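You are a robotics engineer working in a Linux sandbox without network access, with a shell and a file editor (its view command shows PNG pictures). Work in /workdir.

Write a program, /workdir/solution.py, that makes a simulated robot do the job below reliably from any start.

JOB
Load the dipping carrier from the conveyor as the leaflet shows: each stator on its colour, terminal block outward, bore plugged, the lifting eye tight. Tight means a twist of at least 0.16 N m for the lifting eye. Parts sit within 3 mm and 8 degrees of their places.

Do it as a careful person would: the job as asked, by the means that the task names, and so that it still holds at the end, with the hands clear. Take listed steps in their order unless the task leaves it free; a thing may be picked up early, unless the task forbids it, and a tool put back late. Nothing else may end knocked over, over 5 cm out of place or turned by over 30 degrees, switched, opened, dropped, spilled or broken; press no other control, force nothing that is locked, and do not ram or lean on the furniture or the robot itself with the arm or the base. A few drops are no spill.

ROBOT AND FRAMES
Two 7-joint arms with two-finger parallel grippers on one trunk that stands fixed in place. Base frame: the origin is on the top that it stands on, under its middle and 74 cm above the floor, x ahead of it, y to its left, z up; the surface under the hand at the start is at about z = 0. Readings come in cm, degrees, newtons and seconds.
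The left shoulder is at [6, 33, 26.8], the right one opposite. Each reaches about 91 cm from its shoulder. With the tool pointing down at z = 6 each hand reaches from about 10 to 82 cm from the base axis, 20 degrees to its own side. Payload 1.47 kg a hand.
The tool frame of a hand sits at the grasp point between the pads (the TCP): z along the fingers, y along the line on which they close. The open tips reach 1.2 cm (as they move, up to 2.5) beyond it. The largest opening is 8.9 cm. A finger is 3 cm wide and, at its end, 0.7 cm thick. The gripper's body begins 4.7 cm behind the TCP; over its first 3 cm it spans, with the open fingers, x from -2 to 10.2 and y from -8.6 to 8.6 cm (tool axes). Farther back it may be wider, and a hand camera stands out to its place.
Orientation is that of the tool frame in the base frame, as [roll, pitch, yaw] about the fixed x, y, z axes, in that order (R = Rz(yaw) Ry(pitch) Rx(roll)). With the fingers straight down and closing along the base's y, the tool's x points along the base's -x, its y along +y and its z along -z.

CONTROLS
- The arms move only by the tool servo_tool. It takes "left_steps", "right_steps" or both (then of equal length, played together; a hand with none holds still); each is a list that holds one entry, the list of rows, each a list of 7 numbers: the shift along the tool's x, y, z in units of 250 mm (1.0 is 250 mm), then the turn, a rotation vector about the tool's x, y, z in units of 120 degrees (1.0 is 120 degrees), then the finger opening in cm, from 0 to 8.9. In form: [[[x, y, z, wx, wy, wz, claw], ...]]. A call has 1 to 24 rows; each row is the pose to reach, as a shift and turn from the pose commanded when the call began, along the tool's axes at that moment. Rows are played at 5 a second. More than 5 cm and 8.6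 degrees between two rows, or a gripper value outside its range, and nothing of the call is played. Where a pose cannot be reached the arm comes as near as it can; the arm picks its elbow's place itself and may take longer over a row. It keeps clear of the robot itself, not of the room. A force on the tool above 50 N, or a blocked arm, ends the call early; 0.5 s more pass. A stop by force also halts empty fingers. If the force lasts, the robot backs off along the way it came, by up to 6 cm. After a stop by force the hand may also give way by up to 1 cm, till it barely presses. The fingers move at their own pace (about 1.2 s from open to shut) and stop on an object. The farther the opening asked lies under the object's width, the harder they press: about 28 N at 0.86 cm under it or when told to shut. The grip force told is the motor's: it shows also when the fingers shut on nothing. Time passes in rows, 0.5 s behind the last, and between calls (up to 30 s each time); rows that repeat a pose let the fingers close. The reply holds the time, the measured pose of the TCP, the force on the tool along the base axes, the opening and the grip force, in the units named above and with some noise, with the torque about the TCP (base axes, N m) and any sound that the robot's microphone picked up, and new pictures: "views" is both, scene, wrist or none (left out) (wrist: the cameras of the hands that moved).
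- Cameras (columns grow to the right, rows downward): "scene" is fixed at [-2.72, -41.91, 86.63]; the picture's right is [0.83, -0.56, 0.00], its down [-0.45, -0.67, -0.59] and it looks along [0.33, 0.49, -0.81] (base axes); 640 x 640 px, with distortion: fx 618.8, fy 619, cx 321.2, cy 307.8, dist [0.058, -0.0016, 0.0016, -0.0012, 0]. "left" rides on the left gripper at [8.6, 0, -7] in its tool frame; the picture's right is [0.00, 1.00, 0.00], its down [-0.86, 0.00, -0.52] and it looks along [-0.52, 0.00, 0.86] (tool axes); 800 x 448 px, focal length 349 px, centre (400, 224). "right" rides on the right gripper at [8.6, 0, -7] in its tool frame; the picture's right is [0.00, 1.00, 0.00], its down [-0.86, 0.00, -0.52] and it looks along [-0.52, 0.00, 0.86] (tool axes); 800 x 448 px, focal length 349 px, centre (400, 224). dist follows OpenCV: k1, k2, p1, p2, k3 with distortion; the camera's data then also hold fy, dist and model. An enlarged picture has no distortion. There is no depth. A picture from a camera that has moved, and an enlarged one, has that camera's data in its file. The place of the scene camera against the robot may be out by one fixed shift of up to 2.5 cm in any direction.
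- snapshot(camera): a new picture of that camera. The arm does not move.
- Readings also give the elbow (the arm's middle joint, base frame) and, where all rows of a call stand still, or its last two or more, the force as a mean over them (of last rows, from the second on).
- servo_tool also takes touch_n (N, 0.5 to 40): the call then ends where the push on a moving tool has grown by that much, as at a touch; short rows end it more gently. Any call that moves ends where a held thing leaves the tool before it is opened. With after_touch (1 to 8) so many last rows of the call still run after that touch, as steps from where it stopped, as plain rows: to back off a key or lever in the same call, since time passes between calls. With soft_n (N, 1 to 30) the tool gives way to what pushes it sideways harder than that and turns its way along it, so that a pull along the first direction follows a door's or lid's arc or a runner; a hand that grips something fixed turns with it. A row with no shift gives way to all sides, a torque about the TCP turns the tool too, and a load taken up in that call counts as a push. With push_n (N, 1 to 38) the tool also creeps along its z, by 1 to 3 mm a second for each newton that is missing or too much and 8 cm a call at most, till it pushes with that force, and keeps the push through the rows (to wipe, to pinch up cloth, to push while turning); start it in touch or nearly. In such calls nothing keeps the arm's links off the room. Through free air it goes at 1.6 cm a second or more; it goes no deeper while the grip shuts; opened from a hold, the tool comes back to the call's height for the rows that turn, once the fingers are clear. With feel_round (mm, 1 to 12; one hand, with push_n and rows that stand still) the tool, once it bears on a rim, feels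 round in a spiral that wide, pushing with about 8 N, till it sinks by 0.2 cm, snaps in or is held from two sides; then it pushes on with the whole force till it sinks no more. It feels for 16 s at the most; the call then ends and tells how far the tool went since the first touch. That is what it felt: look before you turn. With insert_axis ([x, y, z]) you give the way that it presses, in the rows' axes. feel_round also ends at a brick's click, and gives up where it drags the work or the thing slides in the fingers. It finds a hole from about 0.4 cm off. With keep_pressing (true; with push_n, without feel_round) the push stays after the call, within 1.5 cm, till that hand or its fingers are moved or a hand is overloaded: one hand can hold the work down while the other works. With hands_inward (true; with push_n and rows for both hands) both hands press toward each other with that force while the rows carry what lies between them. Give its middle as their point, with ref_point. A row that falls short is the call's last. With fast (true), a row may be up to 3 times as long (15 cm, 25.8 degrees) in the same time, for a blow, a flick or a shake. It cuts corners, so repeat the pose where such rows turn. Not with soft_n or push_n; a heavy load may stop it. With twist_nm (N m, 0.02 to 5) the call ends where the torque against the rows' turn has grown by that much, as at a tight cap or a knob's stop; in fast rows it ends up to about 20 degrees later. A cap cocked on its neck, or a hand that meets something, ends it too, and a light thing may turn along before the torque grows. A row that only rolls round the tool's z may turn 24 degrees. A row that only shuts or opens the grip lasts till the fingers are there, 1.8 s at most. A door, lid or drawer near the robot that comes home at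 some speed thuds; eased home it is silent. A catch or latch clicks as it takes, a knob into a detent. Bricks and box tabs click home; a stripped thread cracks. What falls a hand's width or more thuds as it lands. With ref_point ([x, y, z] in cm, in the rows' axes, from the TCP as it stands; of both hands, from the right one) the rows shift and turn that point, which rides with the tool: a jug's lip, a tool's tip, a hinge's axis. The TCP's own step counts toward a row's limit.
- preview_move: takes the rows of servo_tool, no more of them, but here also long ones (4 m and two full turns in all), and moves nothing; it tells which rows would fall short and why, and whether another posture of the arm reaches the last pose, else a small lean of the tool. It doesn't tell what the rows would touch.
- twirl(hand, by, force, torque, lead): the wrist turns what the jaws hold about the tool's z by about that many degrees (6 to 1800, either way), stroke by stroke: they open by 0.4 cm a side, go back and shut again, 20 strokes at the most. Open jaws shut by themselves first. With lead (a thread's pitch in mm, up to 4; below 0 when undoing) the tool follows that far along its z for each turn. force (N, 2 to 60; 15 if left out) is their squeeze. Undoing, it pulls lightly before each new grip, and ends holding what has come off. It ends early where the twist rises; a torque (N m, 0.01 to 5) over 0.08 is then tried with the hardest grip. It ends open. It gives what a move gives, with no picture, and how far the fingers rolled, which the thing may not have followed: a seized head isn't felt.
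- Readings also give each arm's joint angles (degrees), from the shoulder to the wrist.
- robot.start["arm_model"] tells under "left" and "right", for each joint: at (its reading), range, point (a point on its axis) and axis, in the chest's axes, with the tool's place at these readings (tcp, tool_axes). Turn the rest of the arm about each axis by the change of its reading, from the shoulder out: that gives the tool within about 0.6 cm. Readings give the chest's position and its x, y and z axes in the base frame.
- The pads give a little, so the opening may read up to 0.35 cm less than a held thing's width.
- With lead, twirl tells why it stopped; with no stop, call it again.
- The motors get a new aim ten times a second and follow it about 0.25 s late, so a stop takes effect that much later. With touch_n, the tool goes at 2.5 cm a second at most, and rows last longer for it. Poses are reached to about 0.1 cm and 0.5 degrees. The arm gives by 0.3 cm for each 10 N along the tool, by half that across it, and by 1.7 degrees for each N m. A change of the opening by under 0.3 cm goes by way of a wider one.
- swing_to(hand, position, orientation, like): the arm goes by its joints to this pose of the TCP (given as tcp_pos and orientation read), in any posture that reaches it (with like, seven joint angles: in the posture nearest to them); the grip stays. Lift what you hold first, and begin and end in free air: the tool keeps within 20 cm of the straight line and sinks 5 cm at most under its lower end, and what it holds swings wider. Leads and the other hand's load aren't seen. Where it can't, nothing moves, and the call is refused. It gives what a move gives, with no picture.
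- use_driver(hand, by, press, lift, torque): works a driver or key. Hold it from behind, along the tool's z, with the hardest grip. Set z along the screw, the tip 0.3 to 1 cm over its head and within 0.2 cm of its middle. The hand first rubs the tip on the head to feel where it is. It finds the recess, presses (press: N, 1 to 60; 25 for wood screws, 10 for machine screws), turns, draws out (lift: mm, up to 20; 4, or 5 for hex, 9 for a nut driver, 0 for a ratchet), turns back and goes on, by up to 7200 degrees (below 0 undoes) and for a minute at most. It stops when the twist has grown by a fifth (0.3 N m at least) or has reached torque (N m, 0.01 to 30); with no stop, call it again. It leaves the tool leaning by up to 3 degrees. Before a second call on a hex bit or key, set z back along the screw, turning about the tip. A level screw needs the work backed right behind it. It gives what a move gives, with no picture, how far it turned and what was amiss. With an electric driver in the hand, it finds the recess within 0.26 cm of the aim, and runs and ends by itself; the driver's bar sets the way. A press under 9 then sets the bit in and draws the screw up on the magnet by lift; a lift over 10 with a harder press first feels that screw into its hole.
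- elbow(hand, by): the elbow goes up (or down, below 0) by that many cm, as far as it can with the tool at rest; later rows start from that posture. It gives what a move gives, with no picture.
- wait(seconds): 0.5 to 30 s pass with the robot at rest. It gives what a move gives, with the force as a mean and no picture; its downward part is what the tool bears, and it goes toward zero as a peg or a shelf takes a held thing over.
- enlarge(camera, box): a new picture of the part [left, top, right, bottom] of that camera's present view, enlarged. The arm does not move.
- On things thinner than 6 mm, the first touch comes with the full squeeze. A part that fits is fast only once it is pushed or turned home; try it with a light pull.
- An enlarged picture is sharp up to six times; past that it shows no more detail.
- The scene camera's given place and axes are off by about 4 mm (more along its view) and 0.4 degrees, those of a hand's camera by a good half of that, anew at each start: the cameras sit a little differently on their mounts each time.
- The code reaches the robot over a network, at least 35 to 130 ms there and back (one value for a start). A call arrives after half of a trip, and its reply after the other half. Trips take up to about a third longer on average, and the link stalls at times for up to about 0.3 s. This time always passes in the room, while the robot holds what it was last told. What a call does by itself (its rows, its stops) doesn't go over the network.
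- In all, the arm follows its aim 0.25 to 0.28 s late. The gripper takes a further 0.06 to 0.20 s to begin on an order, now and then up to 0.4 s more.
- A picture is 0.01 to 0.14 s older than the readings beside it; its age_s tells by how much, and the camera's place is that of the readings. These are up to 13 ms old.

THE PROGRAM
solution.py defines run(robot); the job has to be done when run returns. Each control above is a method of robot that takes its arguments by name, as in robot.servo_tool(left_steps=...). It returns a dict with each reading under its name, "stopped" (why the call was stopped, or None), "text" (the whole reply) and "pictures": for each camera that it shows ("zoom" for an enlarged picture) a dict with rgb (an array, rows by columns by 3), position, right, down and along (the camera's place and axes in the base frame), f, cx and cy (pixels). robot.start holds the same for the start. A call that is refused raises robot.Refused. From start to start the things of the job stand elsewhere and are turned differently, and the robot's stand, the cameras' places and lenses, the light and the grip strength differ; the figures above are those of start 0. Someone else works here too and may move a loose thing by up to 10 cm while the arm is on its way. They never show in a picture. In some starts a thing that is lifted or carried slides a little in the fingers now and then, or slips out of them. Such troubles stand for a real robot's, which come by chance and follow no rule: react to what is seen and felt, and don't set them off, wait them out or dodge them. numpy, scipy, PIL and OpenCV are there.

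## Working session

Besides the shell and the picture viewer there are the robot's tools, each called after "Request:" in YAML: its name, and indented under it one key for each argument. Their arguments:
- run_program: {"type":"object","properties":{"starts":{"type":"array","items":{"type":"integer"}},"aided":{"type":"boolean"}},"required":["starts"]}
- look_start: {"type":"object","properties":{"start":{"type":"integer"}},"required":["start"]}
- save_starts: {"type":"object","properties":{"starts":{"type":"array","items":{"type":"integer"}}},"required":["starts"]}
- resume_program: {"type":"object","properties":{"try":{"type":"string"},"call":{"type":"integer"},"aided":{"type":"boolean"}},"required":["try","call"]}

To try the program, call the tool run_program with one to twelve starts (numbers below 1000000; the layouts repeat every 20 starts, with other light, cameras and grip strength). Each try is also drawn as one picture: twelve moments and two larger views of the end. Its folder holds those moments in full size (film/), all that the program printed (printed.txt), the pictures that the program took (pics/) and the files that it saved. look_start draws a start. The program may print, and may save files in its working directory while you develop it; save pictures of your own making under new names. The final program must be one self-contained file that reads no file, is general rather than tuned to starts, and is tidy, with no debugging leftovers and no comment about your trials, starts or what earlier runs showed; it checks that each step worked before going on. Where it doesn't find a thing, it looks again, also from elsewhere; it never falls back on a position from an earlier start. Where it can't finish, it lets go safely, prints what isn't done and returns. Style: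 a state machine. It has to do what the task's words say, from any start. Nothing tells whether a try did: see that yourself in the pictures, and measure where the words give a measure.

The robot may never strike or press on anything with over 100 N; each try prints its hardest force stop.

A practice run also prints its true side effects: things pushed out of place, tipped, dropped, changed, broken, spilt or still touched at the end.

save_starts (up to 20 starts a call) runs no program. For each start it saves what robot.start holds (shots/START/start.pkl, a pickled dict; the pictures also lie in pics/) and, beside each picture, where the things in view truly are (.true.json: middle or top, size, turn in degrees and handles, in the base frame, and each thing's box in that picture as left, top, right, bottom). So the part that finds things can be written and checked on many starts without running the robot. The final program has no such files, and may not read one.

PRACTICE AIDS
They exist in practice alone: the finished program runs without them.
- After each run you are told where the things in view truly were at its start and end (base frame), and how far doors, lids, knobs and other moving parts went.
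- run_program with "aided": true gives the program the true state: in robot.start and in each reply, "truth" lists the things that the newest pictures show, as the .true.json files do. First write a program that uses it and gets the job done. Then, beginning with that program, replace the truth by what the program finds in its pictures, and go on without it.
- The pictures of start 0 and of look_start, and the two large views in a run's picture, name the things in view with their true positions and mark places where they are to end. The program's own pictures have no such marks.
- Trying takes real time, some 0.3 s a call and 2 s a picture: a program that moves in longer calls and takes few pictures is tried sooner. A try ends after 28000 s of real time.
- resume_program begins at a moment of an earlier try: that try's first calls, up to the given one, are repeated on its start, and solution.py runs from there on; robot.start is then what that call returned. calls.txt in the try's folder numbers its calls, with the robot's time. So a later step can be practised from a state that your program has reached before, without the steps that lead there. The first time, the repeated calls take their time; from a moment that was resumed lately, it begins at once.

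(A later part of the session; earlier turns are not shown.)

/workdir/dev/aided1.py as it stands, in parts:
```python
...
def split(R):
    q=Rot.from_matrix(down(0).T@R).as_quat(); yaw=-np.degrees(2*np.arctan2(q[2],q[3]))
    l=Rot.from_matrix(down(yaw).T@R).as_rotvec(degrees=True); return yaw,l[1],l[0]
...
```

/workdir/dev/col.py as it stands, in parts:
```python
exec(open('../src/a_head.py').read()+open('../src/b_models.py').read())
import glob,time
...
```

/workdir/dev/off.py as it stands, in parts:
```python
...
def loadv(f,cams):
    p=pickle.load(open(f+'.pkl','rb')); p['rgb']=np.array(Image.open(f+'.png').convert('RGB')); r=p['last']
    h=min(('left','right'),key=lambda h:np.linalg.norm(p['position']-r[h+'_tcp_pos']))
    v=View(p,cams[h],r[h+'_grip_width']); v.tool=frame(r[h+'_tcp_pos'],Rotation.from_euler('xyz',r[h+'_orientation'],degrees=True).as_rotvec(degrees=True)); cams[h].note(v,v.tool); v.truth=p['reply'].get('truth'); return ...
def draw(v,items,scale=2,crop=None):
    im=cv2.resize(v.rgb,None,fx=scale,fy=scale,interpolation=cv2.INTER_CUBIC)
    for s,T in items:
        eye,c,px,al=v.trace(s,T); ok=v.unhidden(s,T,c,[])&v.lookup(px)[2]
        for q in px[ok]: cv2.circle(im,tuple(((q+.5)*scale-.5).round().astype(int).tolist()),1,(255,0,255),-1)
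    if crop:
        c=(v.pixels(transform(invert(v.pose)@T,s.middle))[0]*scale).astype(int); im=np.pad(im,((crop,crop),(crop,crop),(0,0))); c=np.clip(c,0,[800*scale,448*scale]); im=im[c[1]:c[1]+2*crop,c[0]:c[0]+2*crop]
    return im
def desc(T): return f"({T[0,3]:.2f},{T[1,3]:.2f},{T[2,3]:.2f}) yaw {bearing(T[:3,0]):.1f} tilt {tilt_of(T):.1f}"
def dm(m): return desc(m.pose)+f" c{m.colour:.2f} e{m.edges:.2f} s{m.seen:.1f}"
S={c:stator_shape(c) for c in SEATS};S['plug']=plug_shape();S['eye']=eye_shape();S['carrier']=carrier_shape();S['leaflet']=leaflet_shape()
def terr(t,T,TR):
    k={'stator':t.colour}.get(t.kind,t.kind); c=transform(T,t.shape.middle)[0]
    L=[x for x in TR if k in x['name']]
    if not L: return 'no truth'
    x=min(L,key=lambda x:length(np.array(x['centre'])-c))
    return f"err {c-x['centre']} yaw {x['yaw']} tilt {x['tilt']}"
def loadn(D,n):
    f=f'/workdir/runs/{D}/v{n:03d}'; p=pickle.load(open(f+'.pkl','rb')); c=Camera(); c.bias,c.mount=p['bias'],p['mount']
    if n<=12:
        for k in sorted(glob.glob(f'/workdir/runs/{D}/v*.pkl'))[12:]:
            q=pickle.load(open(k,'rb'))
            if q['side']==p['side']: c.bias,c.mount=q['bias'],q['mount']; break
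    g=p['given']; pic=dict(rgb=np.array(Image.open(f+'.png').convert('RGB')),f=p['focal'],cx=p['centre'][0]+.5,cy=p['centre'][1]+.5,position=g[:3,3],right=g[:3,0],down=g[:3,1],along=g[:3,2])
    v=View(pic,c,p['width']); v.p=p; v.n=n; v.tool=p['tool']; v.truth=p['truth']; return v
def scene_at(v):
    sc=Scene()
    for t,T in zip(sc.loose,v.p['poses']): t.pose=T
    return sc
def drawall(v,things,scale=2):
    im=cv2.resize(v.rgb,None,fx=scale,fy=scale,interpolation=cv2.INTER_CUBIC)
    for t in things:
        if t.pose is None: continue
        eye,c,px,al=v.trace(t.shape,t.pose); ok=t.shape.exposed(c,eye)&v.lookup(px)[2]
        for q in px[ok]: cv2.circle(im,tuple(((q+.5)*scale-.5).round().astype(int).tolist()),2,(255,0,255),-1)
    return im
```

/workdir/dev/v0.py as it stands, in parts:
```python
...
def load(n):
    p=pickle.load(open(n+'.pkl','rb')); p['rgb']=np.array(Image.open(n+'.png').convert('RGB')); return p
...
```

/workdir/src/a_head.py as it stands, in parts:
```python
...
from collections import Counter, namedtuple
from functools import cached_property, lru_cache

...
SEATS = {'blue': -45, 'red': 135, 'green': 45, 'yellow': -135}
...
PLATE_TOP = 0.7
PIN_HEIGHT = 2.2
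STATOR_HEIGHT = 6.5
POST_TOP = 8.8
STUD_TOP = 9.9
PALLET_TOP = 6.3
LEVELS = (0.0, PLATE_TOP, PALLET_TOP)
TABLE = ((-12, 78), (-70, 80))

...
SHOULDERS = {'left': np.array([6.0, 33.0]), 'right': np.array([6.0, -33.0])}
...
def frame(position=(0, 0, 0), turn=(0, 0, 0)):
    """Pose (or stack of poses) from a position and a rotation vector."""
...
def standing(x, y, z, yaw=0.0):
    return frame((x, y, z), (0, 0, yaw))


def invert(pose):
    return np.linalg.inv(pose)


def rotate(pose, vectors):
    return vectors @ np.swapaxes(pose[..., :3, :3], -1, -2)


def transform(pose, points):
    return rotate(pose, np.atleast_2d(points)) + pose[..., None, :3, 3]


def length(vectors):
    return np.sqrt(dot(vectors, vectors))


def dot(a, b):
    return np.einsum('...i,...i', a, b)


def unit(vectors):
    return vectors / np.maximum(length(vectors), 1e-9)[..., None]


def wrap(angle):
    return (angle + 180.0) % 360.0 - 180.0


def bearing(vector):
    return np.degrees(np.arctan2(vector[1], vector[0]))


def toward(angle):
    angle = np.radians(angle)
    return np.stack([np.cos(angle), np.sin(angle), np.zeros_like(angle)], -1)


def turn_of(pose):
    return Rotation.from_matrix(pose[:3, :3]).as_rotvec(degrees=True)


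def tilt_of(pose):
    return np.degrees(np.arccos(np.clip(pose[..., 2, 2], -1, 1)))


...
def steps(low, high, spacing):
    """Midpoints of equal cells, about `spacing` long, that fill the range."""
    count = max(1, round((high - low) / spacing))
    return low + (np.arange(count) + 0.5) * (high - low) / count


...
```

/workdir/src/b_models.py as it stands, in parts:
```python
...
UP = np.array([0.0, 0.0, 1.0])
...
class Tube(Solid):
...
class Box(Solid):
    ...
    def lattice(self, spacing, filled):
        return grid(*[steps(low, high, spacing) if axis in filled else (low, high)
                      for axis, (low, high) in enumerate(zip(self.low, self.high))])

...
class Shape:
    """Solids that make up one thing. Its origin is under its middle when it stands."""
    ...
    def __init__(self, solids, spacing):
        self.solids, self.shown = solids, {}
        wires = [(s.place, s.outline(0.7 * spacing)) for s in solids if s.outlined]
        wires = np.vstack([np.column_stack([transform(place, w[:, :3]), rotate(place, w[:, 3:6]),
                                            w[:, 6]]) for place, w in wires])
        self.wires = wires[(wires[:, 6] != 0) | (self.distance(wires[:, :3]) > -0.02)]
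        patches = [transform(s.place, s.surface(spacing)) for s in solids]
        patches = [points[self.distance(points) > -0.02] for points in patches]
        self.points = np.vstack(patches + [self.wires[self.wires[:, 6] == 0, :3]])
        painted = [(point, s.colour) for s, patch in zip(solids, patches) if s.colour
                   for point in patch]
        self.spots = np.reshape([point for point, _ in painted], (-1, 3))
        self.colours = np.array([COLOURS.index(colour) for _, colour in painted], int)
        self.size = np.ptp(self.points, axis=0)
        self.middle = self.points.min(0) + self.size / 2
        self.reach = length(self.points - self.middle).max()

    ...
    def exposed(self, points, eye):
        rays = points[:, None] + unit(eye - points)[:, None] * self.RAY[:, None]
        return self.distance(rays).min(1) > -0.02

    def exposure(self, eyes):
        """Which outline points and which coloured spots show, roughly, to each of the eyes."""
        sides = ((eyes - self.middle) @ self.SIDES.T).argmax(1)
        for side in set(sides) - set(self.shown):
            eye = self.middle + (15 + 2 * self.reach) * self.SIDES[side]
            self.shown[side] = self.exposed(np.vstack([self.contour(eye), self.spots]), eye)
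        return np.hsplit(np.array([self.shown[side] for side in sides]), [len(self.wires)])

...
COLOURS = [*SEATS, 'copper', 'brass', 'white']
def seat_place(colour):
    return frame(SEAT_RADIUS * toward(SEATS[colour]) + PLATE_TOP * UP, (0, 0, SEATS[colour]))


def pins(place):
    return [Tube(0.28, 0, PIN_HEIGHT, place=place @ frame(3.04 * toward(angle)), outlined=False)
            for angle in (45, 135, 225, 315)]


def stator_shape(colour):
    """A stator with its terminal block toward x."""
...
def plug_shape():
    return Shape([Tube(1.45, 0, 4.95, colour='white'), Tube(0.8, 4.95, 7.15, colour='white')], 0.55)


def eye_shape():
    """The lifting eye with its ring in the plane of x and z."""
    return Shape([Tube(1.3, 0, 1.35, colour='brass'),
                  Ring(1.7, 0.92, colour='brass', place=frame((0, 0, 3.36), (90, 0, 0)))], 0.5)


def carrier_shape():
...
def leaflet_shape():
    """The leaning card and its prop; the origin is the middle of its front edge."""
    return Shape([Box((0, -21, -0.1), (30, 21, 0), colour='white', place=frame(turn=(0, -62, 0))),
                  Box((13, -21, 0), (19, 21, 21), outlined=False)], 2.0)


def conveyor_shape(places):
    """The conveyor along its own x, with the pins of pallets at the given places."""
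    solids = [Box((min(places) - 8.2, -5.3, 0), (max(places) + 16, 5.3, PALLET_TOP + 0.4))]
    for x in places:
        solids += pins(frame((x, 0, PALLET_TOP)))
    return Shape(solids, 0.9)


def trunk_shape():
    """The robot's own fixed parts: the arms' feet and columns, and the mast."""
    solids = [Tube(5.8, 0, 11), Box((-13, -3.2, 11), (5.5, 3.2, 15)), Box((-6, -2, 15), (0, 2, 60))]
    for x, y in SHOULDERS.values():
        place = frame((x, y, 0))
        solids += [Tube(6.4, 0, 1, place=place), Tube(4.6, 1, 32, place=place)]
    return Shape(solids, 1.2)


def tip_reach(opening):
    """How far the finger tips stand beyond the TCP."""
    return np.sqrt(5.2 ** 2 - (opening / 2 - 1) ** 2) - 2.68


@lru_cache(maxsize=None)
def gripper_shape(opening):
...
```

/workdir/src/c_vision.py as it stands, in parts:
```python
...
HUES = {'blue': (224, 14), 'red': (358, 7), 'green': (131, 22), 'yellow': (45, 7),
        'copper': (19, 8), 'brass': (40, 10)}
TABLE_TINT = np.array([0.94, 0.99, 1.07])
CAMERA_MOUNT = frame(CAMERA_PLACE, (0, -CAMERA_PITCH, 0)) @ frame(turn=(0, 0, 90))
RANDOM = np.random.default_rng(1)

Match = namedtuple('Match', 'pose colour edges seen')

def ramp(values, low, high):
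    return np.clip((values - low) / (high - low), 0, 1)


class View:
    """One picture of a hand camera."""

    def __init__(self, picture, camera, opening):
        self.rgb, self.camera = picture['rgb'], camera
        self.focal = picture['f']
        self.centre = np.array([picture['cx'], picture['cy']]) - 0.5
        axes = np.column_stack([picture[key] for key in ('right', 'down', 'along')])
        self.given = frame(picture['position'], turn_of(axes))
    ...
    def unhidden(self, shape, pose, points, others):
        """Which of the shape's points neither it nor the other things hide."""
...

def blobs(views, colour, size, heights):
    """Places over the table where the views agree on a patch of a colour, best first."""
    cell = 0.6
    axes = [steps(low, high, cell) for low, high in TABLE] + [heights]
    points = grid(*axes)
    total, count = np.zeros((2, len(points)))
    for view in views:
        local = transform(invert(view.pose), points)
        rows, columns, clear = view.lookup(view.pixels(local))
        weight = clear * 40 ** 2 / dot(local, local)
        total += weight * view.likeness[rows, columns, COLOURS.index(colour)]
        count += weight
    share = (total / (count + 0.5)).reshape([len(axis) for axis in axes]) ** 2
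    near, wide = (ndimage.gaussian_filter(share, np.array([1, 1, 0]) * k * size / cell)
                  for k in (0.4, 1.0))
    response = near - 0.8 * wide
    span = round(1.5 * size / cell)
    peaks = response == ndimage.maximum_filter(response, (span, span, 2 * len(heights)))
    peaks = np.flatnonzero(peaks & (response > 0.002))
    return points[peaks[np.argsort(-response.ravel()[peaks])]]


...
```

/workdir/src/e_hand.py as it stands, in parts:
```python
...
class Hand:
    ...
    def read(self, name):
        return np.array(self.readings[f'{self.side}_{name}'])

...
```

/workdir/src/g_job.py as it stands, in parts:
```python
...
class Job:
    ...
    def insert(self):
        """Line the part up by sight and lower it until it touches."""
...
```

View /workdir/pics/m1.png

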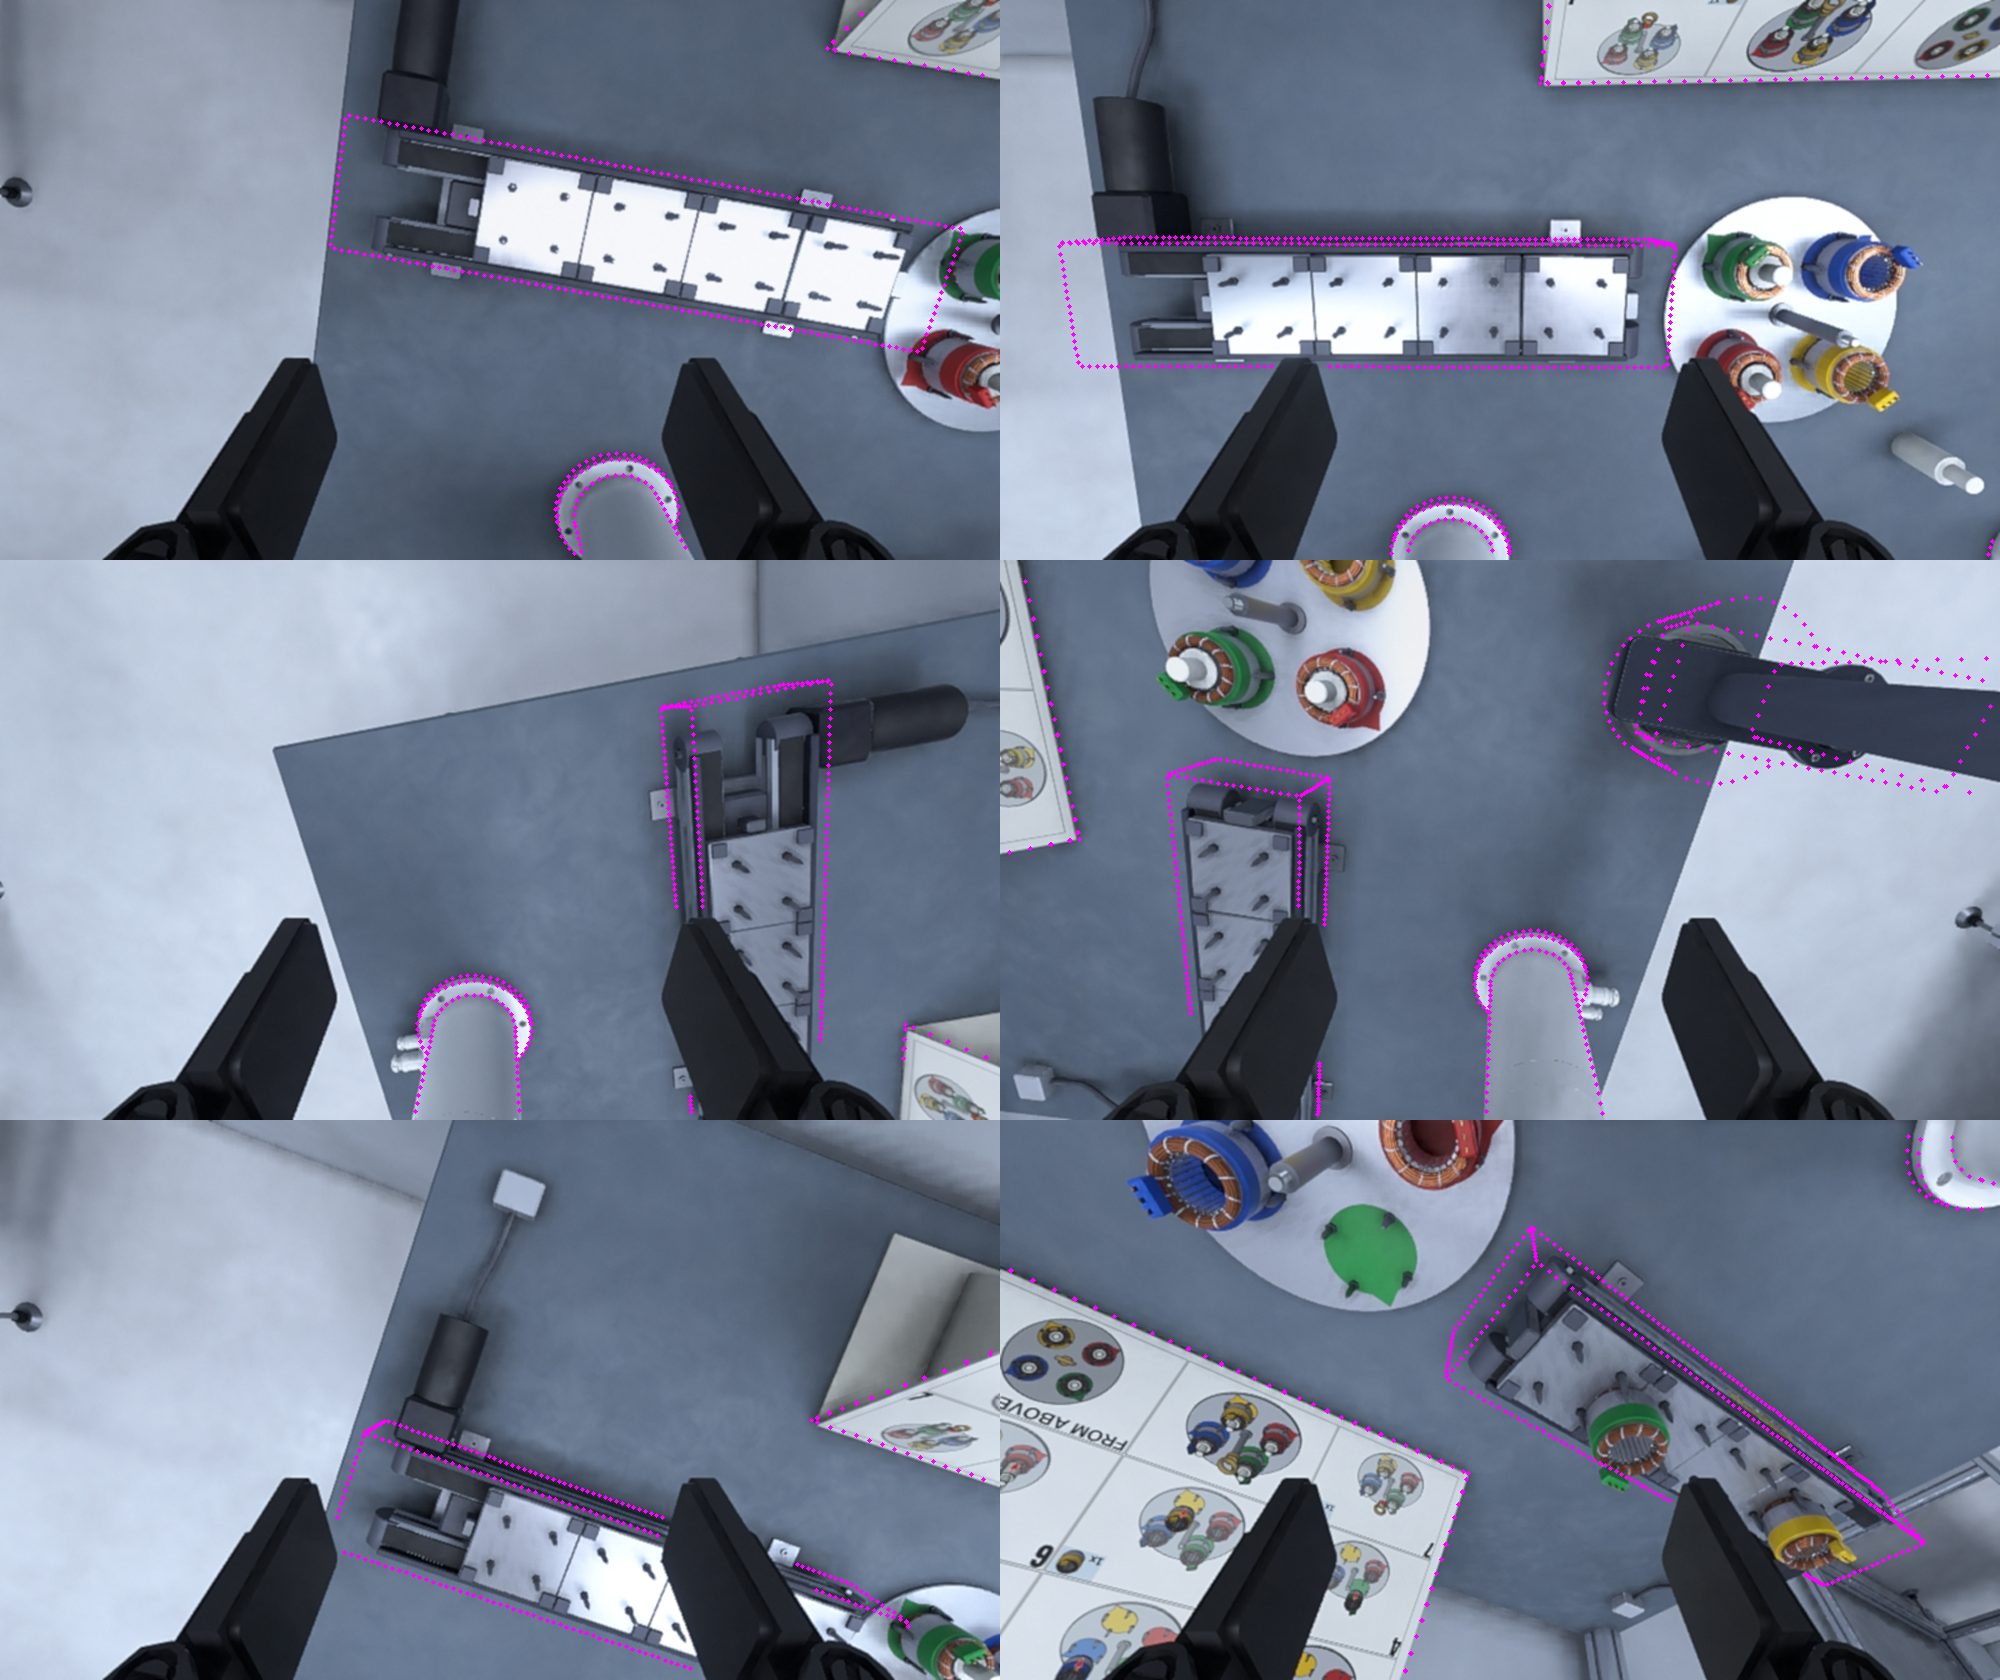

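```bash
cd /workdir && python3 - <<'EOF'
p='src/b_models.py'; s=open(p).read()
a=s.index('def conveyor_shape'); b=s.index('def tip_reach')
s=s[:a]+'''def conveyor_shape(places):
    """The conveyor along its own x, with pallets at the given places and the motor at its end."""
    first, last = min(places), max(places)
    solids = [Box((first - 7.4, -4.9, 0), (last + 14.5, 4.9, 5.2)),
              Box((first - 4.8, -4.6, 5.2), (last + 4.8, 4.6, PALLET_TOP)),
              Box((last + 9.5, -20, 0), (last + 15.5, -4.9, 6.5))]
    for x in np.arange(first, last + 1, 8.85):
        solids += pins(frame((x, 0, PALLET_TOP)))
    return Shape(solids, 0.9)


def trunk_shape():
    """The robot's own fixed parts: the mast, and the arms' feet and columns."""
    solids = [Tube(5.5, 0, 6), Tube(4, 6, 11), Box((-13, -3.2, 11), (5.5, 3.2, 15)),
              Box((-6, -2, 15), (0, 2, 60))]
    for x, y in SHOULDERS.values():
        place = frame((x, y, 0))
        solids += [Tube(6.4, 0, 1, place=place), Tube(4.6, 1, 32, place=place)]
    return Shape(solids, 1.2)


'''+s[b:]
s=s.replace("self.solids, self.shown = solids, {}","self.solids, self.spacing, self.shown = solids, spacing, {}")
s=s.replace('''def conveyor_shape(places):
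    """The conveyor along its own x, with pallets at the given places and the motor at its end."""
    first, last = min(places), max(places)
    solids = [Box((first - 7.4, -4.9, 0), (last + 14.5, 4.9, 5.2)),
              Box((first - 4.8, -4.6, 5.2), (last + 4.8, 4.6, PALLET_TOP)),
              Box((last + 9.5, -20, 0), (last + 15.5, -4.9, 6.5))]
    for x in np.arange(first, last + 1, 8.85):
''','''def conveyor_shape():
    """The conveyor along x with its pallets and motor; the origin is under the first pallet."""
    last = PALLET_PITCH * (len(SEATS) - 1)
    solids = [Box((-7.4, -4.9, 0), (last + 14.5, 4.9, 5.2)),
              Box((-4.8, -4.6, 5.2), (last + 4.8, 4.6, PALLET_TOP)),
              Box((last + 9.5, -20, 0), (last + 15.5, -4.9, 6.5))]
    for x in np.linspace(0, last, len(SEATS)):
''')
open(p,'w').write(s)

p='src/a_head.py'; s=open(p).read()
s=s.replace("PALLET_TOP = 6.3\n","PALLET_TOP = 6.3\nPALLET_PITCH = 8.85\n").replace("STATOR_HEIGHT = 6.5\n","")
s=s.replace("from functools import cached_property, lru_cache","from copy import copy\nfrom functools import lru_cache")
open(p,'w').write(s)

p='src/c_vision.py'; s=open(p).read()
a=s.index('class View'); b=s.index('def blobs')
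s=s[:a]+'''def balanced(rgb):
    """A picture with its cast removed and the table's brightness at 1."""
    image = cv2.GaussianBlur(rgb.astype(np.float32), (0, 0), 0.7)
    dull = image[::4, ::4].reshape(-1, 3)
    dull = dull[(dull.min(1) > np.maximum(45, 0.6 * dull.max(1))) & (dull.max(1) < 240)]
    if len(dull) < 100:
        return image / 100
    level = np.percentile(dull.mean(1), 35)
    table = dull[dull.mean(1) < 1.25 * level]
    tint = np.median(table / table.mean(1, keepdims=True), 0)
    return (image * TABLE_TINT / (tint * level)).astype(np.float32)


def likeness(image):
    """How much each pixel looks like each of COLOURS, from 0 to 1."""
    hue, saturation, value = cv2.split(cv2.cvtColor(image, cv2.COLOR_RGB2HSV))
    vivid = ramp(saturation, 0.2, 0.36) * ramp(value, 0.15, 0.3)
    maps = [vivid * np.exp(-0.5 * (wrap(hue - middle) / spread) ** 2)
            for middle, spread in HUES.values()]
    warmth = np.log((image[..., 0] + 0.01) / (image[..., 2] + 0.01))
    maps.append(ramp(warmth, -0.08, -0.02) * ramp(saturation, 0.25, 0.15) * ramp(value, 0.4, 0.8))
    return np.dstack(maps).astype(np.float16)


class View:
    """One picture of a hand camera."""
    COARSE = 3

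    def __init__(self, picture, camera, opening):
        self.camera, self.focal = camera, picture['f']
        self.centre = np.array([picture['cx'], picture['cy']]) - 0.5
        axes = np.column_stack([picture[key] for key in ('right', 'down', 'along')])
        self.given = frame(picture['position'], turn_of(axes))
        self.image = balanced(picture['rgb'])
        self.likeness = likeness(self.image)
        self.clear = self.between_fingers(gripper_shape(round(opening, 1)))
        self.fields, self.depth = {}, None

    @property
    def pose(self):
        return self.camera.bias @ self.given @ self.camera.mount

    def pixels(self, points):
        """Pixels of points that are given in the camera's frame."""
        return points[..., :2] / np.maximum(points[..., 2:], 0.1) * self.focal + self.centre

    def lookup(self, pixels):
        """Rows and columns of the pixels, and whether the room shows there."""
        height, width = self.clear.shape
        columns = np.clip(pixels[..., 0] + 0.5, 0, width - 1).astype(int)
        rows = np.clip(pixels[..., 1] + 0.5, 0, height - 1).astype(int)
        return rows, columns, self.clear[rows, columns]

    def sight(self, points):
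        """Rows and columns of points in the camera's frame, and whether nothing hides them."""
        rows, columns, clear = self.lookup(self.pixels(points))
        if self.depth is not None:
            clear &= points[..., 2] < self.depth[rows // self.COARSE, columns // self.COARSE]
        return rows, columns, clear

    def shows(self, point):
        return self.sight(transform(invert(self.pose), point))[2][0]

    def between_fingers(self, gripper):
        """A mask of the picture without its border and the fingers."""
        mask = np.zeros(self.image.shape[:2], np.uint8)
        mask[3:-3, 3:-3] = 1
        from_tool = invert(CAMERA_MOUNT @ self.camera.mount)
        for box in gripper.solids[-8:]:
            corners = self.pixels(transform(from_tool, box.lattice(1, [])))
            cv2.fillConvexPoly(mask, cv2.convexHull(corners.round().astype(np.int32)), 0)
        return cv2.erode(mask, np.ones((3, 3), np.uint8)) > 0

    def behind(self, things):
        """The same view, knowing how far it can see before it meets one of the things."""
        view = copy(self)
        empty = np.full(np.add(self.clear.shape, self.COARSE) // self.COARSE, 1e4, np.float32)
        view.depth = empty.copy()
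        for thing in things:
            points = transform(invert(self.pose) @ thing.pose, thing.shape.points)
            rows, columns, clear = self.sight(points)
            depths = np.maximum(points[:, 2], 5)
            radii = (0.6 * thing.shape.spacing * self.focal / self.COARSE / depths).round()
            for radius in np.unique(radii[clear]).astype(int):
                layer, these = empty.copy(), clear & (radii == radius)
                np.minimum.at(layer, (rows[these] // self.COARSE, columns[these] // self.COARSE),
                              depths[these] + 1.0 + thing.margin)
                disc = cv2.getStructuringElement(cv2.MORPH_ELLIPSE, (2 * radius + 1,) * 2)
                view.depth = np.minimum(view.depth, cv2.erode(layer, disc))
        return view

    def edge_field(self, blur):
        """Vectors as long as an edge is sure, from 0 to 1, at twice the edge's direction."""
        level = int(np.clip(np.round(np.log2(max(blur, 0.5))), -1, 3))
        if level not in self.fields:
            dx, dy = (cv2.Sobel(self.image, cv2.CV_32F, *d) / 8 for d in ((1, 0), (0, 1)))
            xx, yy, xy = dot(dx, dx), dot(dy, dy), dot(dx, dy)
            field = np.dstack([yy - xx, -2 * xy]) / (xx + yy + 0.045 ** 2)[..., None]
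            if level >= 0:
                field = 1.4 ** level * cv2.GaussianBlur(field, (0, 0), 2 ** level)
            self.fields[level] = field.astype(np.float16)
        return self.fields[level]

    def trace(self, shape, poses):
        """The camera's place in the shape's frame, the shape's outline in its own and in the
        camera's frame, and the outline's direction in the picture."""
        relative = invert(self.pose) @ poses
        eye = invert(relative)[..., :3, 3]
        contour = shape.contour(eye)
        points = transform(relative, contour)
        ahead = transform(relative, contour + 0.05 * shape.wires[:, 3:6])
        return eye, contour, points, unit(self.pixels(ahead) - self.pixels(points))

    def agreement(self, shape, poses, blur):
        """For a stack of poses: the colours' and the edges' agreement, and the share seen."""
        eyes, contour, points, along = self.trace(shape, poses)
        outline_shown, spots_shown = shape.exposure(eyes)
        if len(poses) == 1:
            outline_shown = shape.exposed(contour[0], eyes[0])[None]
        rows, columns, clear = self.sight(points)
        field = self.edge_field(blur * self.focal / length(eyes - shape.middle).mean())
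        x, y = along[..., 0], along[..., 1]
        support = dot(field[rows, columns], np.stack([x * x - y * y, 2 * x * y], -1))
        counted = outline_shown & clear
        edges = (support * counted).sum(1) / (counted.sum(1) + 2)
        seen = counted.sum(1) / np.maximum(outline_shown.sum(1), 1)
        rows, columns, clear = self.sight(transform(invert(self.pose) @ poses, shape.spots))
        counted = spots_shown & clear
        alike = self.likeness[rows, columns, shape.colours].astype(np.float32)
        return (alike * counted).sum(1) / (counted.sum(1) + 2), edges, seen

    def nearest_edges(self, shape, pose, window):
        """Outline points, the picture's edges within `window` cm of them, and their normals."""
        eye, contour, points, along = self.trace(shape, pose)
        keep = self.sight(points)[2] & shape.exposed(contour, eye)
        contour, pixels = contour[keep], self.pixels(points[keep])
        normals = along[keep, ::-1] * (1, -1)
        if not len(contour):
            return contour, pixels, normals
        window = max(2.0, window * self.focal / length(eye - shape.middle))
        offsets = np.arange(-window - 1.5, window + 1.6, 0.25)
        lines = (pixels[:, None] + normals[:, None] * offsets[:, None]).astype(np.float32)
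        profile = cv2.remap(self.image, lines, None, cv2.INTER_CUBIC,
                            borderMode=cv2.BORDER_REPLICATE)
        slope = length(profile[:, 6:] - profile[:, :-6])
        inner, offsets = slope[:, 1:-1], offsets[4:-4]
        peaks = (inner >= slope[:, :-2]) & (inner > slope[:, 2:]) & (inner > 0.06)
        peaks &= self.lookup(lines[:, 4:-4])[2]
        worth = peaks * np.sqrt(inner) * np.exp(-(offsets / window) ** 2)
        found = worth.max(1) > 0
        pixels = pixels + normals * offsets[worth.argmax(1), None]
        return contour[found], pixels[found], normals[found]


class Fitter:
    """Fits a shape to views. `spread` tells how far it may be off in shift and turn along
    `axes`; `others` are the things that can hide it and that it can't be inside of."""

    def __init__(self, shape, views, spread, others=(), axes=np.eye(4)):
        self.shape, self.spread, self.others, self.axes = shape, np.array(spread), others, axes
        self.views = [view.behind(others) for view in views]

    def nudged(self, poses, changes):
        """Poses shifted, and turned about the shape's middle."""
        middle = transform(poses, self.shape.middle)[..., 0, :]
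        shift, turn = rotate(self.axes, changes[..., :3]), rotate(self.axes, changes[..., 3:])
        return frame(middle + shift, turn) @ frame(-middle) @ poses

    def overlap(self, poses):
        """How deep the shape is in the table or in other things, from 0 to 1."""
        points = transform(poses, self.shape.points[::len(self.shape.points) // 36 | 1])
        gaps = points[..., 2]
        middle = points.mean((0, 1))
        for other in self.others:
            if other.distance(middle) < length(points - middle).max():
                gaps = np.minimum(gaps, other.distance(points) + other.margin)
        return ramp(ramp(-gaps, 0.2, 0.7).mean(1), 0, 0.3)

    def judge(self, poses, blur):
        scores = [view.agreement(self.shape, poses, blur) for view in self.views]
        colour, edges, seen = np.swapaxes(scores, 0, 1)
        weights, seen = seen / (seen.sum(0) + 0.02), seen.sum(0)
        colour, edges = (colour * weights).sum(0), (edges * weights).sum(0)
        worth = (0.7 * colour + edges) * seen / (seen + 0.08 * len(self.views))
        return Match(poses, colour, edges, seen, worth - 0.7 * self.overlap(poses))

    def assess(self, pose):
        return Match(*(values[0] for values in self.judge(pose[None], 0)))

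    def best_of(self, poses, blur, count=1):
        return poses[np.argsort(-self.judge(poses, blur).worth)[:count]]

    def evolve(self, poses, rounds, count):
        """Random search from the given poses, in ever smaller steps."""
        for scale in np.geomspace(1, 0.1, rounds):
            best = self.best_of(poses, 0.5 * self.spread[0] * scale ** 0.6, round(2 + 18 * scale))
            parents = best[RANDOM.integers(len(best), size=count)]
            changes = RANDOM.normal(size=(count, 6)) * scale * self.spread
            poses = np.vstack([best, self.nudged(parents, changes)])
        return self.best_of(poses, 0.1 * self.spread[0])[0]

    def refine(self, pose, camera=None):
        """Draw the outline onto the pictures' edges; with `camera`, true its mount as well."""
        scales = np.concatenate([self.spread, [0.3 if camera else 0] * 6])
        free = np.flatnonzero(scales)
        for window, noise in ((0.5 * self.spread[0], 2.0), (0.15, 1.0), (0.1, 0.6), (0.1, 0.5)):
            pairs = [(view.pose, view.pixels, *view.nearest_edges(self.shape, pose, window))
                     for view in self.views]

            def misfit(values):
                change = np.bincount(free, values, 12) * scales
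                moved, mount = self.nudged(pose, change[:6]), frame(change[6:9], change[9:])
                errors = [dot(project(transform(invert(eye @ mount) @ moved, points)) - edges, normals)
                          for eye, project, points, edges, normals in pairs]
                return np.concatenate([0.5 * values, *errors])

            values = least_squares(misfit, np.zeros(len(free)), loss='cauchy', f_scale=noise,
                                   max_nfev=12, ftol=1e-4).x
            best = np.bincount(free, values, 12) * scales
            pose = self.nudged(pose, best[:6])
            if camera:
                camera.mount = camera.mount @ frame(best[6:9], best[9:])
        return self.assess(pose)


'''+s[b:]
s=s.replace("'pose colour edges seen'","'pose colour edges seen worth'")
s=s.replace("rows, columns, clear = view.lookup(view.pixels(local))","rows, columns, clear = view.sight(local)")
open(p,'w').write(s)
EOF
cat > src/d_scene.py <<'EOF'
# ---------------------------------------------------------------- the things and where they are

# How a kind of thing is looked for: the size of its patch of colour, where that lies on it, the
# heights that it can have, the first uncertainty of place and yaw, and the least agreement of
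# colours and of edges that convinces.
Looks = namedtuple('Looks', 'size anchor heights shift yaw colour edges')
LOOKS = {'carrier': Looks(6, seat_place('blue')[:3, 3], (0.7, 4), 0.8, 6, 0.3, 0.45),
         'leaflet': Looks(22, (7, 0, 13), (13,), 3.0, 10, 0.5, 0.55),
         'stator': Looks(5, (0, 0, 3.4), (3.2, 5, 7, 8.5, 10, 11.5), 0.6, 20, 0.42, 0.4),
         'plug': Looks(3, (0, 0, 3.2), (1.6, 3.4, 5.5, 7.5, 9.5), 0.6, 0, 0.4, 0.53),
         'eye': Looks(3, (0, 0, 2.7), (1, 2.8, 5, 7, 9, 11.5), 0.6, 20, 0.35, 0.45)}

# Changes of pose that show so little that each is tried after a fit.
NEAR_MISSES = {'stator': frame(turn=np.arange(0, 360, 5)[:, None] * UP),
               'leaflet': frame(np.arange(-15, 15, 0.25)[:, None] * toward(90))}


class Thing:
    """A thing in the room. Its pose is None while it isn't known; `seat` is the leaflet's step
    that it has been used for."""

    def __init__(self, name, kind, shape, colour=None, pose=None, margin=0.0):
        self.name, self.kind, self.shape, self.colour = name, kind, shape, colour
        self.pose, self.margin = pose, margin
        self.last_seen = self.seat = None
        self.close_views = []

    @property
    def middle(self):
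        return transform(self.pose, self.shape.middle)[0]

    @property
    def stands(self):
        return tilt_of(self.pose) < 0.01 and np.isclose(self.pose[2, 3], LEVELS, atol=1e-3).any()

    def distance(self, points):
        return self.shape.distance(transform(invert(self.pose), points))

    def is_like(self, match):
        looks = LOOKS[self.kind]
        return (match.colour > looks.colour and match.edges > looks.edges
                and match.seen > 0.25 and match.worth > 0.6)

    def lose(self):
        if self.pose is not None:
            self.last_seen = self.middle
        self.pose = self.seat = None
        self.close_views = []


def best(matches):
    return max(matches, key=lambda match: match.worth)


def on_level(pose):
    """The standing pose that a nearly standing one comes to, or None."""
    for level in LEVELS:
        if tilt_of(pose) < 5 and abs(pose[2, 3] - level) < 0.3:
            return standing(*pose[:2, 3], level, bearing(pose[:3, 0]))
    return None


class Scene:
    def __init__(self):
        self.carrier = Thing('carrier', 'carrier', carrier_shape(), 'blue')
        self.leaflet = Thing('leaflet', 'leaflet', leaflet_shape(), 'white', margin=1.0)
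        self.stators = {colour: Thing(f'{colour} stator', 'stator', stator_shape(colour), colour)
                        for colour in SEATS}
        plug = plug_shape()
        self.plugs = [Thing('plug', 'plug', plug, 'white') for _ in SEATS]
        self.eye = Thing('lifting eye', 'eye', eye_shape(), 'brass')
        self.parts = [*self.stators.values(), *self.plugs, self.eye]
        self.loose = [self.carrier, self.leaflet, *self.parts]
        self.conveyor = Thing('conveyor', 'fixture', conveyor_shape(), margin=0.15)
        self.fixed = [self.conveyor,
                      Thing('trunk', 'fixture', trunk_shape(), pose=np.eye(4), margin=1.5)]

    def around(self, thing):
        return [other for other in self.loose + self.fixed
                if other is not thing and other.pose is not None]

    def missing(self):
        return [thing for thing in self.loose if thing.pose is None]

    def cloud(self, without=None):
        """Surface points of the known things, each with the margin to keep from it."""
        return np.vstack([np.insert(transform(thing.pose, thing.shape.points), 3, thing.margin, 1)
                          for thing in self.around(without)])

    def fitter(self, thing, views, freely=False):
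        """A fitter for the thing as it stands or, if `freely`, in any attitude."""
        looks = LOOKS[thing.kind]
        spread = [looks.shift] * 3 + [20] * 3 if freely else [looks.shift] * 2 + [0, 0, 0, looks.yaw]
        return Fitter(thing.shape, views, spread, self.around(thing))

    def fit(self, thing, views, poses, freely=False):
        """The best match at or near any of the poses."""
        fitter = self.fitter(thing, views, freely)
        starts = [fitter.evolve(np.array(poses), *((11, 300) if freely else (7, 120)))]
        match = best(fitter.refine(pose) for pose in starts + [poses[0]] * (len(poses) == 1))
        if thing.kind in NEAR_MISSES:
            pose = fitter.best_of(match.pose @ NEAR_MISSES[thing.kind], 0.1 * fitter.spread[0])[0]
            match = best([match, fitter.refine(pose)])
        return match

    def accept(self, thing, match):
        """Take a convincing match as the thing's place; the carrier's load goes with it."""
        if not thing.is_like(match):
            return False
        if thing is self.carrier and thing.pose is not None:
            for part in self.parts:
                if part.seat:
                    part.pose = match.pose @ invert(thing.pose) @ part.pose
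        thing.pose = match.pose
        return True

    def track(self, thing, views):
        """Confirm a thing near where it was, and correct its place."""
        if thing.stands:
            return self.accept(thing, self.fit(thing, views, [thing.pose]))
        pose = self.fitter(thing, views + thing.close_views, freely=True).refine(thing.pose).pose
        return self.accept(thing, self.fitter(thing, views).assess(pose))

    def examine(self, thing, views):
        """Settle a thing's place and attitude on views from several sides."""
        if thing not in self.parts:
            return self.track(thing, views)
        match = best([self.fit(thing, views, [thing.pose], freely=True),
                      self.tumbled(thing, views, thing.middle)])
        pose = on_level(match.pose)
        thing.close_views = views if pose is None else []
        return self.accept(thing, match if pose is None else self.fit(thing, views, [pose]))

    def review(self, view):
        """Give up the places of loose things that a view should show well and doesn't."""
        for thing in self.loose:
            if thing.pose is not None and not thing.seat and view.shows(thing.middle):
                match = self.fitter(thing, [view]).assess(thing.pose)
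                if match.seen > 0.7 and match.edges < 0.2 and match.colour < 0.3:
                    thing.lose()

    def calibrate(self, camera, views):
        """Find how a camera sits on its mount from its views of the carrier."""
        fitter = self.fitter(self.carrier, views)
        for _ in range(2):
            self.carrier.pose = fitter.refine(self.carrier.pose, camera).pose
        camera.calibrated = True

    def place_conveyor(self):
        """The conveyor lies under the row of stators, as they stand at first."""
        row = np.array([stator.pose[:3, 3] for stator in self.stators.values()])
        row = row[np.isclose(row[:, 2], PALLET_TOP)]
        if self.conveyor.pose is None and len(row) > 1:
            row = row[np.argsort(length(row - self.carrier.middle))]
            self.conveyor.pose = standing(*row[0, :2], 0, bearing(row[-1] - row[0]))

    def floor(self, place):
        on_plate = self.carrier.pose is not None and self.carrier.distance((*place[:2], 0.3)) < 0
        return PLATE_TOP if on_plate else 0.0

    def upright(self, thing, views, spot):
        """The best match of a thing that stands on the first view's line of sight to a spot."""
        looks, eye = LOOKS[thing.kind], views[0].pose[:3, 3]
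        levels = (self.floor(spot), PALLET_TOP) if thing in self.parts else (0.0,)
        heights = RANDOM.choice(levels, (700, 1)) + looks.anchor[2]
        places = eye + (spot - eye) * (heights - eye[2]) / (spot[2] - eye[2])
        places += RANDOM.normal(size=places.shape) * (looks.shift, looks.shift, 0)
        poses = frame(places, RANDOM.uniform(0, 360, heights.shape) * UP)
        return self.fit(thing, views, poses @ frame(np.negative(looks.anchor)))

    def tumbled(self, thing, views, spot):
        """The best match of a part in any attitude at a spot."""
        turns = Rotation.from_quat(RANDOM.normal(size=(1500, 4))).as_rotvec(degrees=True)
        poses = frame(spot + RANDOM.normal(size=turns.shape) * 0.5, turns)
        anchor = LOOKS[thing.kind].anchor
        return self.fit(thing, views, poses @ frame(np.negative(anchor)), freely=True)

    def find(self, thing, views, thoroughly=False):
        """Look for a thing all over the views: standing or, if `thoroughly`, in any attitude."""
        looks, others, matches = LOOKS[thing.kind], self.around(thing), []
        open_views = [view.behind(others) for view in views]
        spots = [spot for spot in blobs(open_views, thing.colour, looks.size, looks.heights)[:60]
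                 if all(other.distance(spot) > 0.3 for other in others)]
        for spot in spots[:10]:
            near = sorted((view for view, free in zip(views, open_views) if free.shows(spot)),
                          key=lambda view: length(view.pose[:3, 3] - spot))[:4]
            if near:
                matches.append(self.upright(thing, near, spot))
            if len(near) > 1 and thoroughly and thing in self.parts:
                matches.append(self.tumbled(thing, near, spot))
            matches = [match for match in matches if thing.is_like(match) and match.seen > 0.5]
            if any(match.edges > looks.edges + 0.13 and match.seen > 1 for match in matches):
                break
        return bool(matches) and self.accept(thing, best(matches))
EOF
python3 - <<'EOF'
p='/workdir/dev/off.py'; s=open(p).read()
s=s.replace("v.p=p;","v.p=p; v.rgb=pic['rgb'];").replace("v.truth=p['reply'].get('truth');","v.truth=p['reply'].get('truth'); v.rgb=p['rgb'];")
s=s.replace("eye,c,px,al=v.trace(s,T); ok=v.unhidden(s,T,c,[])&v.lookup(px)[2]","eye,c,px,al=v.trace(s,T); ok=s.exposed(c,eye)&v.sight(px)[2]; px=v.pixels(px)")
s=s.replace("ok=t.shape.exposed(c,eye)&v.lookup(px)[2]","ok=t.shape.exposed(c,eye)&v.sight(px)[2]; px=v.pixels(px)")
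s=s.replace('s{m.seen:.1f}"','s{m.seen:.1f} w{m.worth:.2f}"')
s+='''
def verbose():
    oa=Scene.accept
    def acc(s,t,m):
        ok=oa(s,t,m); print('   ','ok' if ok else 'NO',t.name,dm(m),f'{time.process_time():.1f}',terr(t,m.pose,s.TR)); return ok
    Scene.accept=acc
'''
s=s.replace("    return sc\n","    sc.TR=v.truth\n    return sc\n")
s=s.replace("def scene_at(v):\n    sc=Scene()\n","def scene_at(v):\n    sc=Scene()\n    for k in sorted(glob.glob(v.D+'/v*.pkl')):\n        P=pickle.load(open(k,'rb'))['poses']\n        if all(T is not None for T in P[:6]):\n            for t,T in zip(sc.loose,P): t.pose=T\n            sc.place_conveyor(); break\n").replace("v.n=n;","v.n=n; v.D='/workdir/runs/'+D;")
open(p,'w').write(s)
EOF
cd dev; cat > t4.py <<'EOF'
from off import *
verbose()
for D,n in (('010_start8',50),('010_start3',37)):
    v=loadn(D,n); sc=scene_at(v); t=[p for p in sc.plugs if length(p.pose[:3,3]-sc.stators['red'].pose[:3,3])<1][0]
    sc.track(t,[v]); V=[loadn(D,n+k) for k in (1,2,3)]; sc.examine(t,V)
    t.lose(); V=[loadn(D,n+k) for k in (4,5,6)]; sc.find(t,V,True)
V=[loadn(D,k) for k in range(1,13)]; sc=Scene(); sc.TR=[t for v in V for t in v.truth]
for t in sc.missing(): sc.find(t,V)
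EOF
python3 t4.py
```

```text
    ok plug (28.21,4.77,0.70) yaw 134.9 tilt 0.0 c0.86 e0.81 s0.5 w1.22 0.8 err [ 0.01 -0.04 -0.02] yaw 86.0 tilt 0
    ok plug (28.16,4.78,0.70) yaw 7.3 tilt 0.0 c0.83 e0.78 s1.7 w1.19 2.8 err [-0.05 -0.02 -0.02] yaw 86.0 tilt 0
    ok plug (23.22,-0.24,0.70) yaw 134.5 tilt 0.0 c0.86 e0.81 s0.5 w1.22 12.5 err [-0.08  0.06 -0.02] yaw 152.0 tilt 0
    ok plug (23.22,-0.28,0.70) yaw 137.6 tilt 0.0 c0.86 e0.83 s1.7 w1.25 14.4 err [-0.07  0.01 -0.02] yaw 152.0 tilt 0
    ok plug (23.28,-0.32,0.70) yaw -12.0 tilt 0.0 c0.82 e0.86 s1.7 w1.25 17.4 err [-0.02 -0.01 -0.03] yaw 152.0 tilt 0
    ok carrier (28.00,-5.01,0.00) yaw 0.1 tilt 0.0 c0.93 e0.90 s3.9 w1.43 19.0 err [-0.01 -0.01 -0.05] yaw -90.0 tilt 0
    ok leaflet (43.95,-5.19,0.00) yaw -0.1 tilt 0.0 c0.90 e0.87 s1.3 w1.20 19.8 err [-0.05 -0.02 -0.08] yaw -90.0 tilt 0
    ok blue stator (29.96,16.49,6.30) yaw 90.2 tilt 0.0 c0.52 e0.64 s3.8 w0.93 21.3 err [-0.04 -0.02 -0.02] yaw 90.0 tilt 0
    ok red stator (29.95,25.34,6.30) yaw -90.3 tilt 0.0 c0.66 e0.58 s3.6 w0.95 22.8 err [-0.05 -0.05 -0.02] yaw -90.0 tilt 0
    ok green stator (29.94,34.19,6.30) yaw 0.0 tilt 0.0 c0.58 e0.62 s3.2 w0.94 24.4 err [-0.06 -0.01 -0.02] yaw 0.0 tilt 0
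    ok yellow stator (29.93,43.06,6.30) yaw 179.5 tilt 0.0 c0.66 e0.69 s2.0 w1.06 26.1 err [-0.07 -0.04 -0.02] yaw -180.0 tilt 0
    ok plug (26.99,-25.30,0.00) yaw 21.1 tilt 0.0 c0.93 e0.77 s4.0 w1.32 26.9 err [-0.01 -0.1  -0.02] yaw -162.0 tilt 0
    ok plug (37.19,-22.26,0.00) yaw -51.4 tilt 0.0 c0.94 e0.80 s4.0 w1.35 28.3 err [-0.01 -0.05 -0.02] yaw 39.0 tilt 0
    ok plug (20.09,-38.29,0.00) yaw 132.8 tilt 0.0 c0.91 e0.78 s3.7 w1.30 29.7 err [ 0.09 -0.1  -0.02] yaw -32.0 tilt 0
    ok plug (47.95,-37.02,0.00) yaw -80.4 tilt 0.0 c0.92 e0.80 s4.0 w1.34 31.6 err [ 0.05 -0.02 -0.02] yaw 116.0 tilt 0
    ok lifting eye (27.87,-49.09,0.00) yaw 111.6 tilt 0.0 c0.64 e0.65 s3.0 w1.02 32.5 err [ 0.08 -0.1  -0.07] yaw 112.0 tilt 0
```

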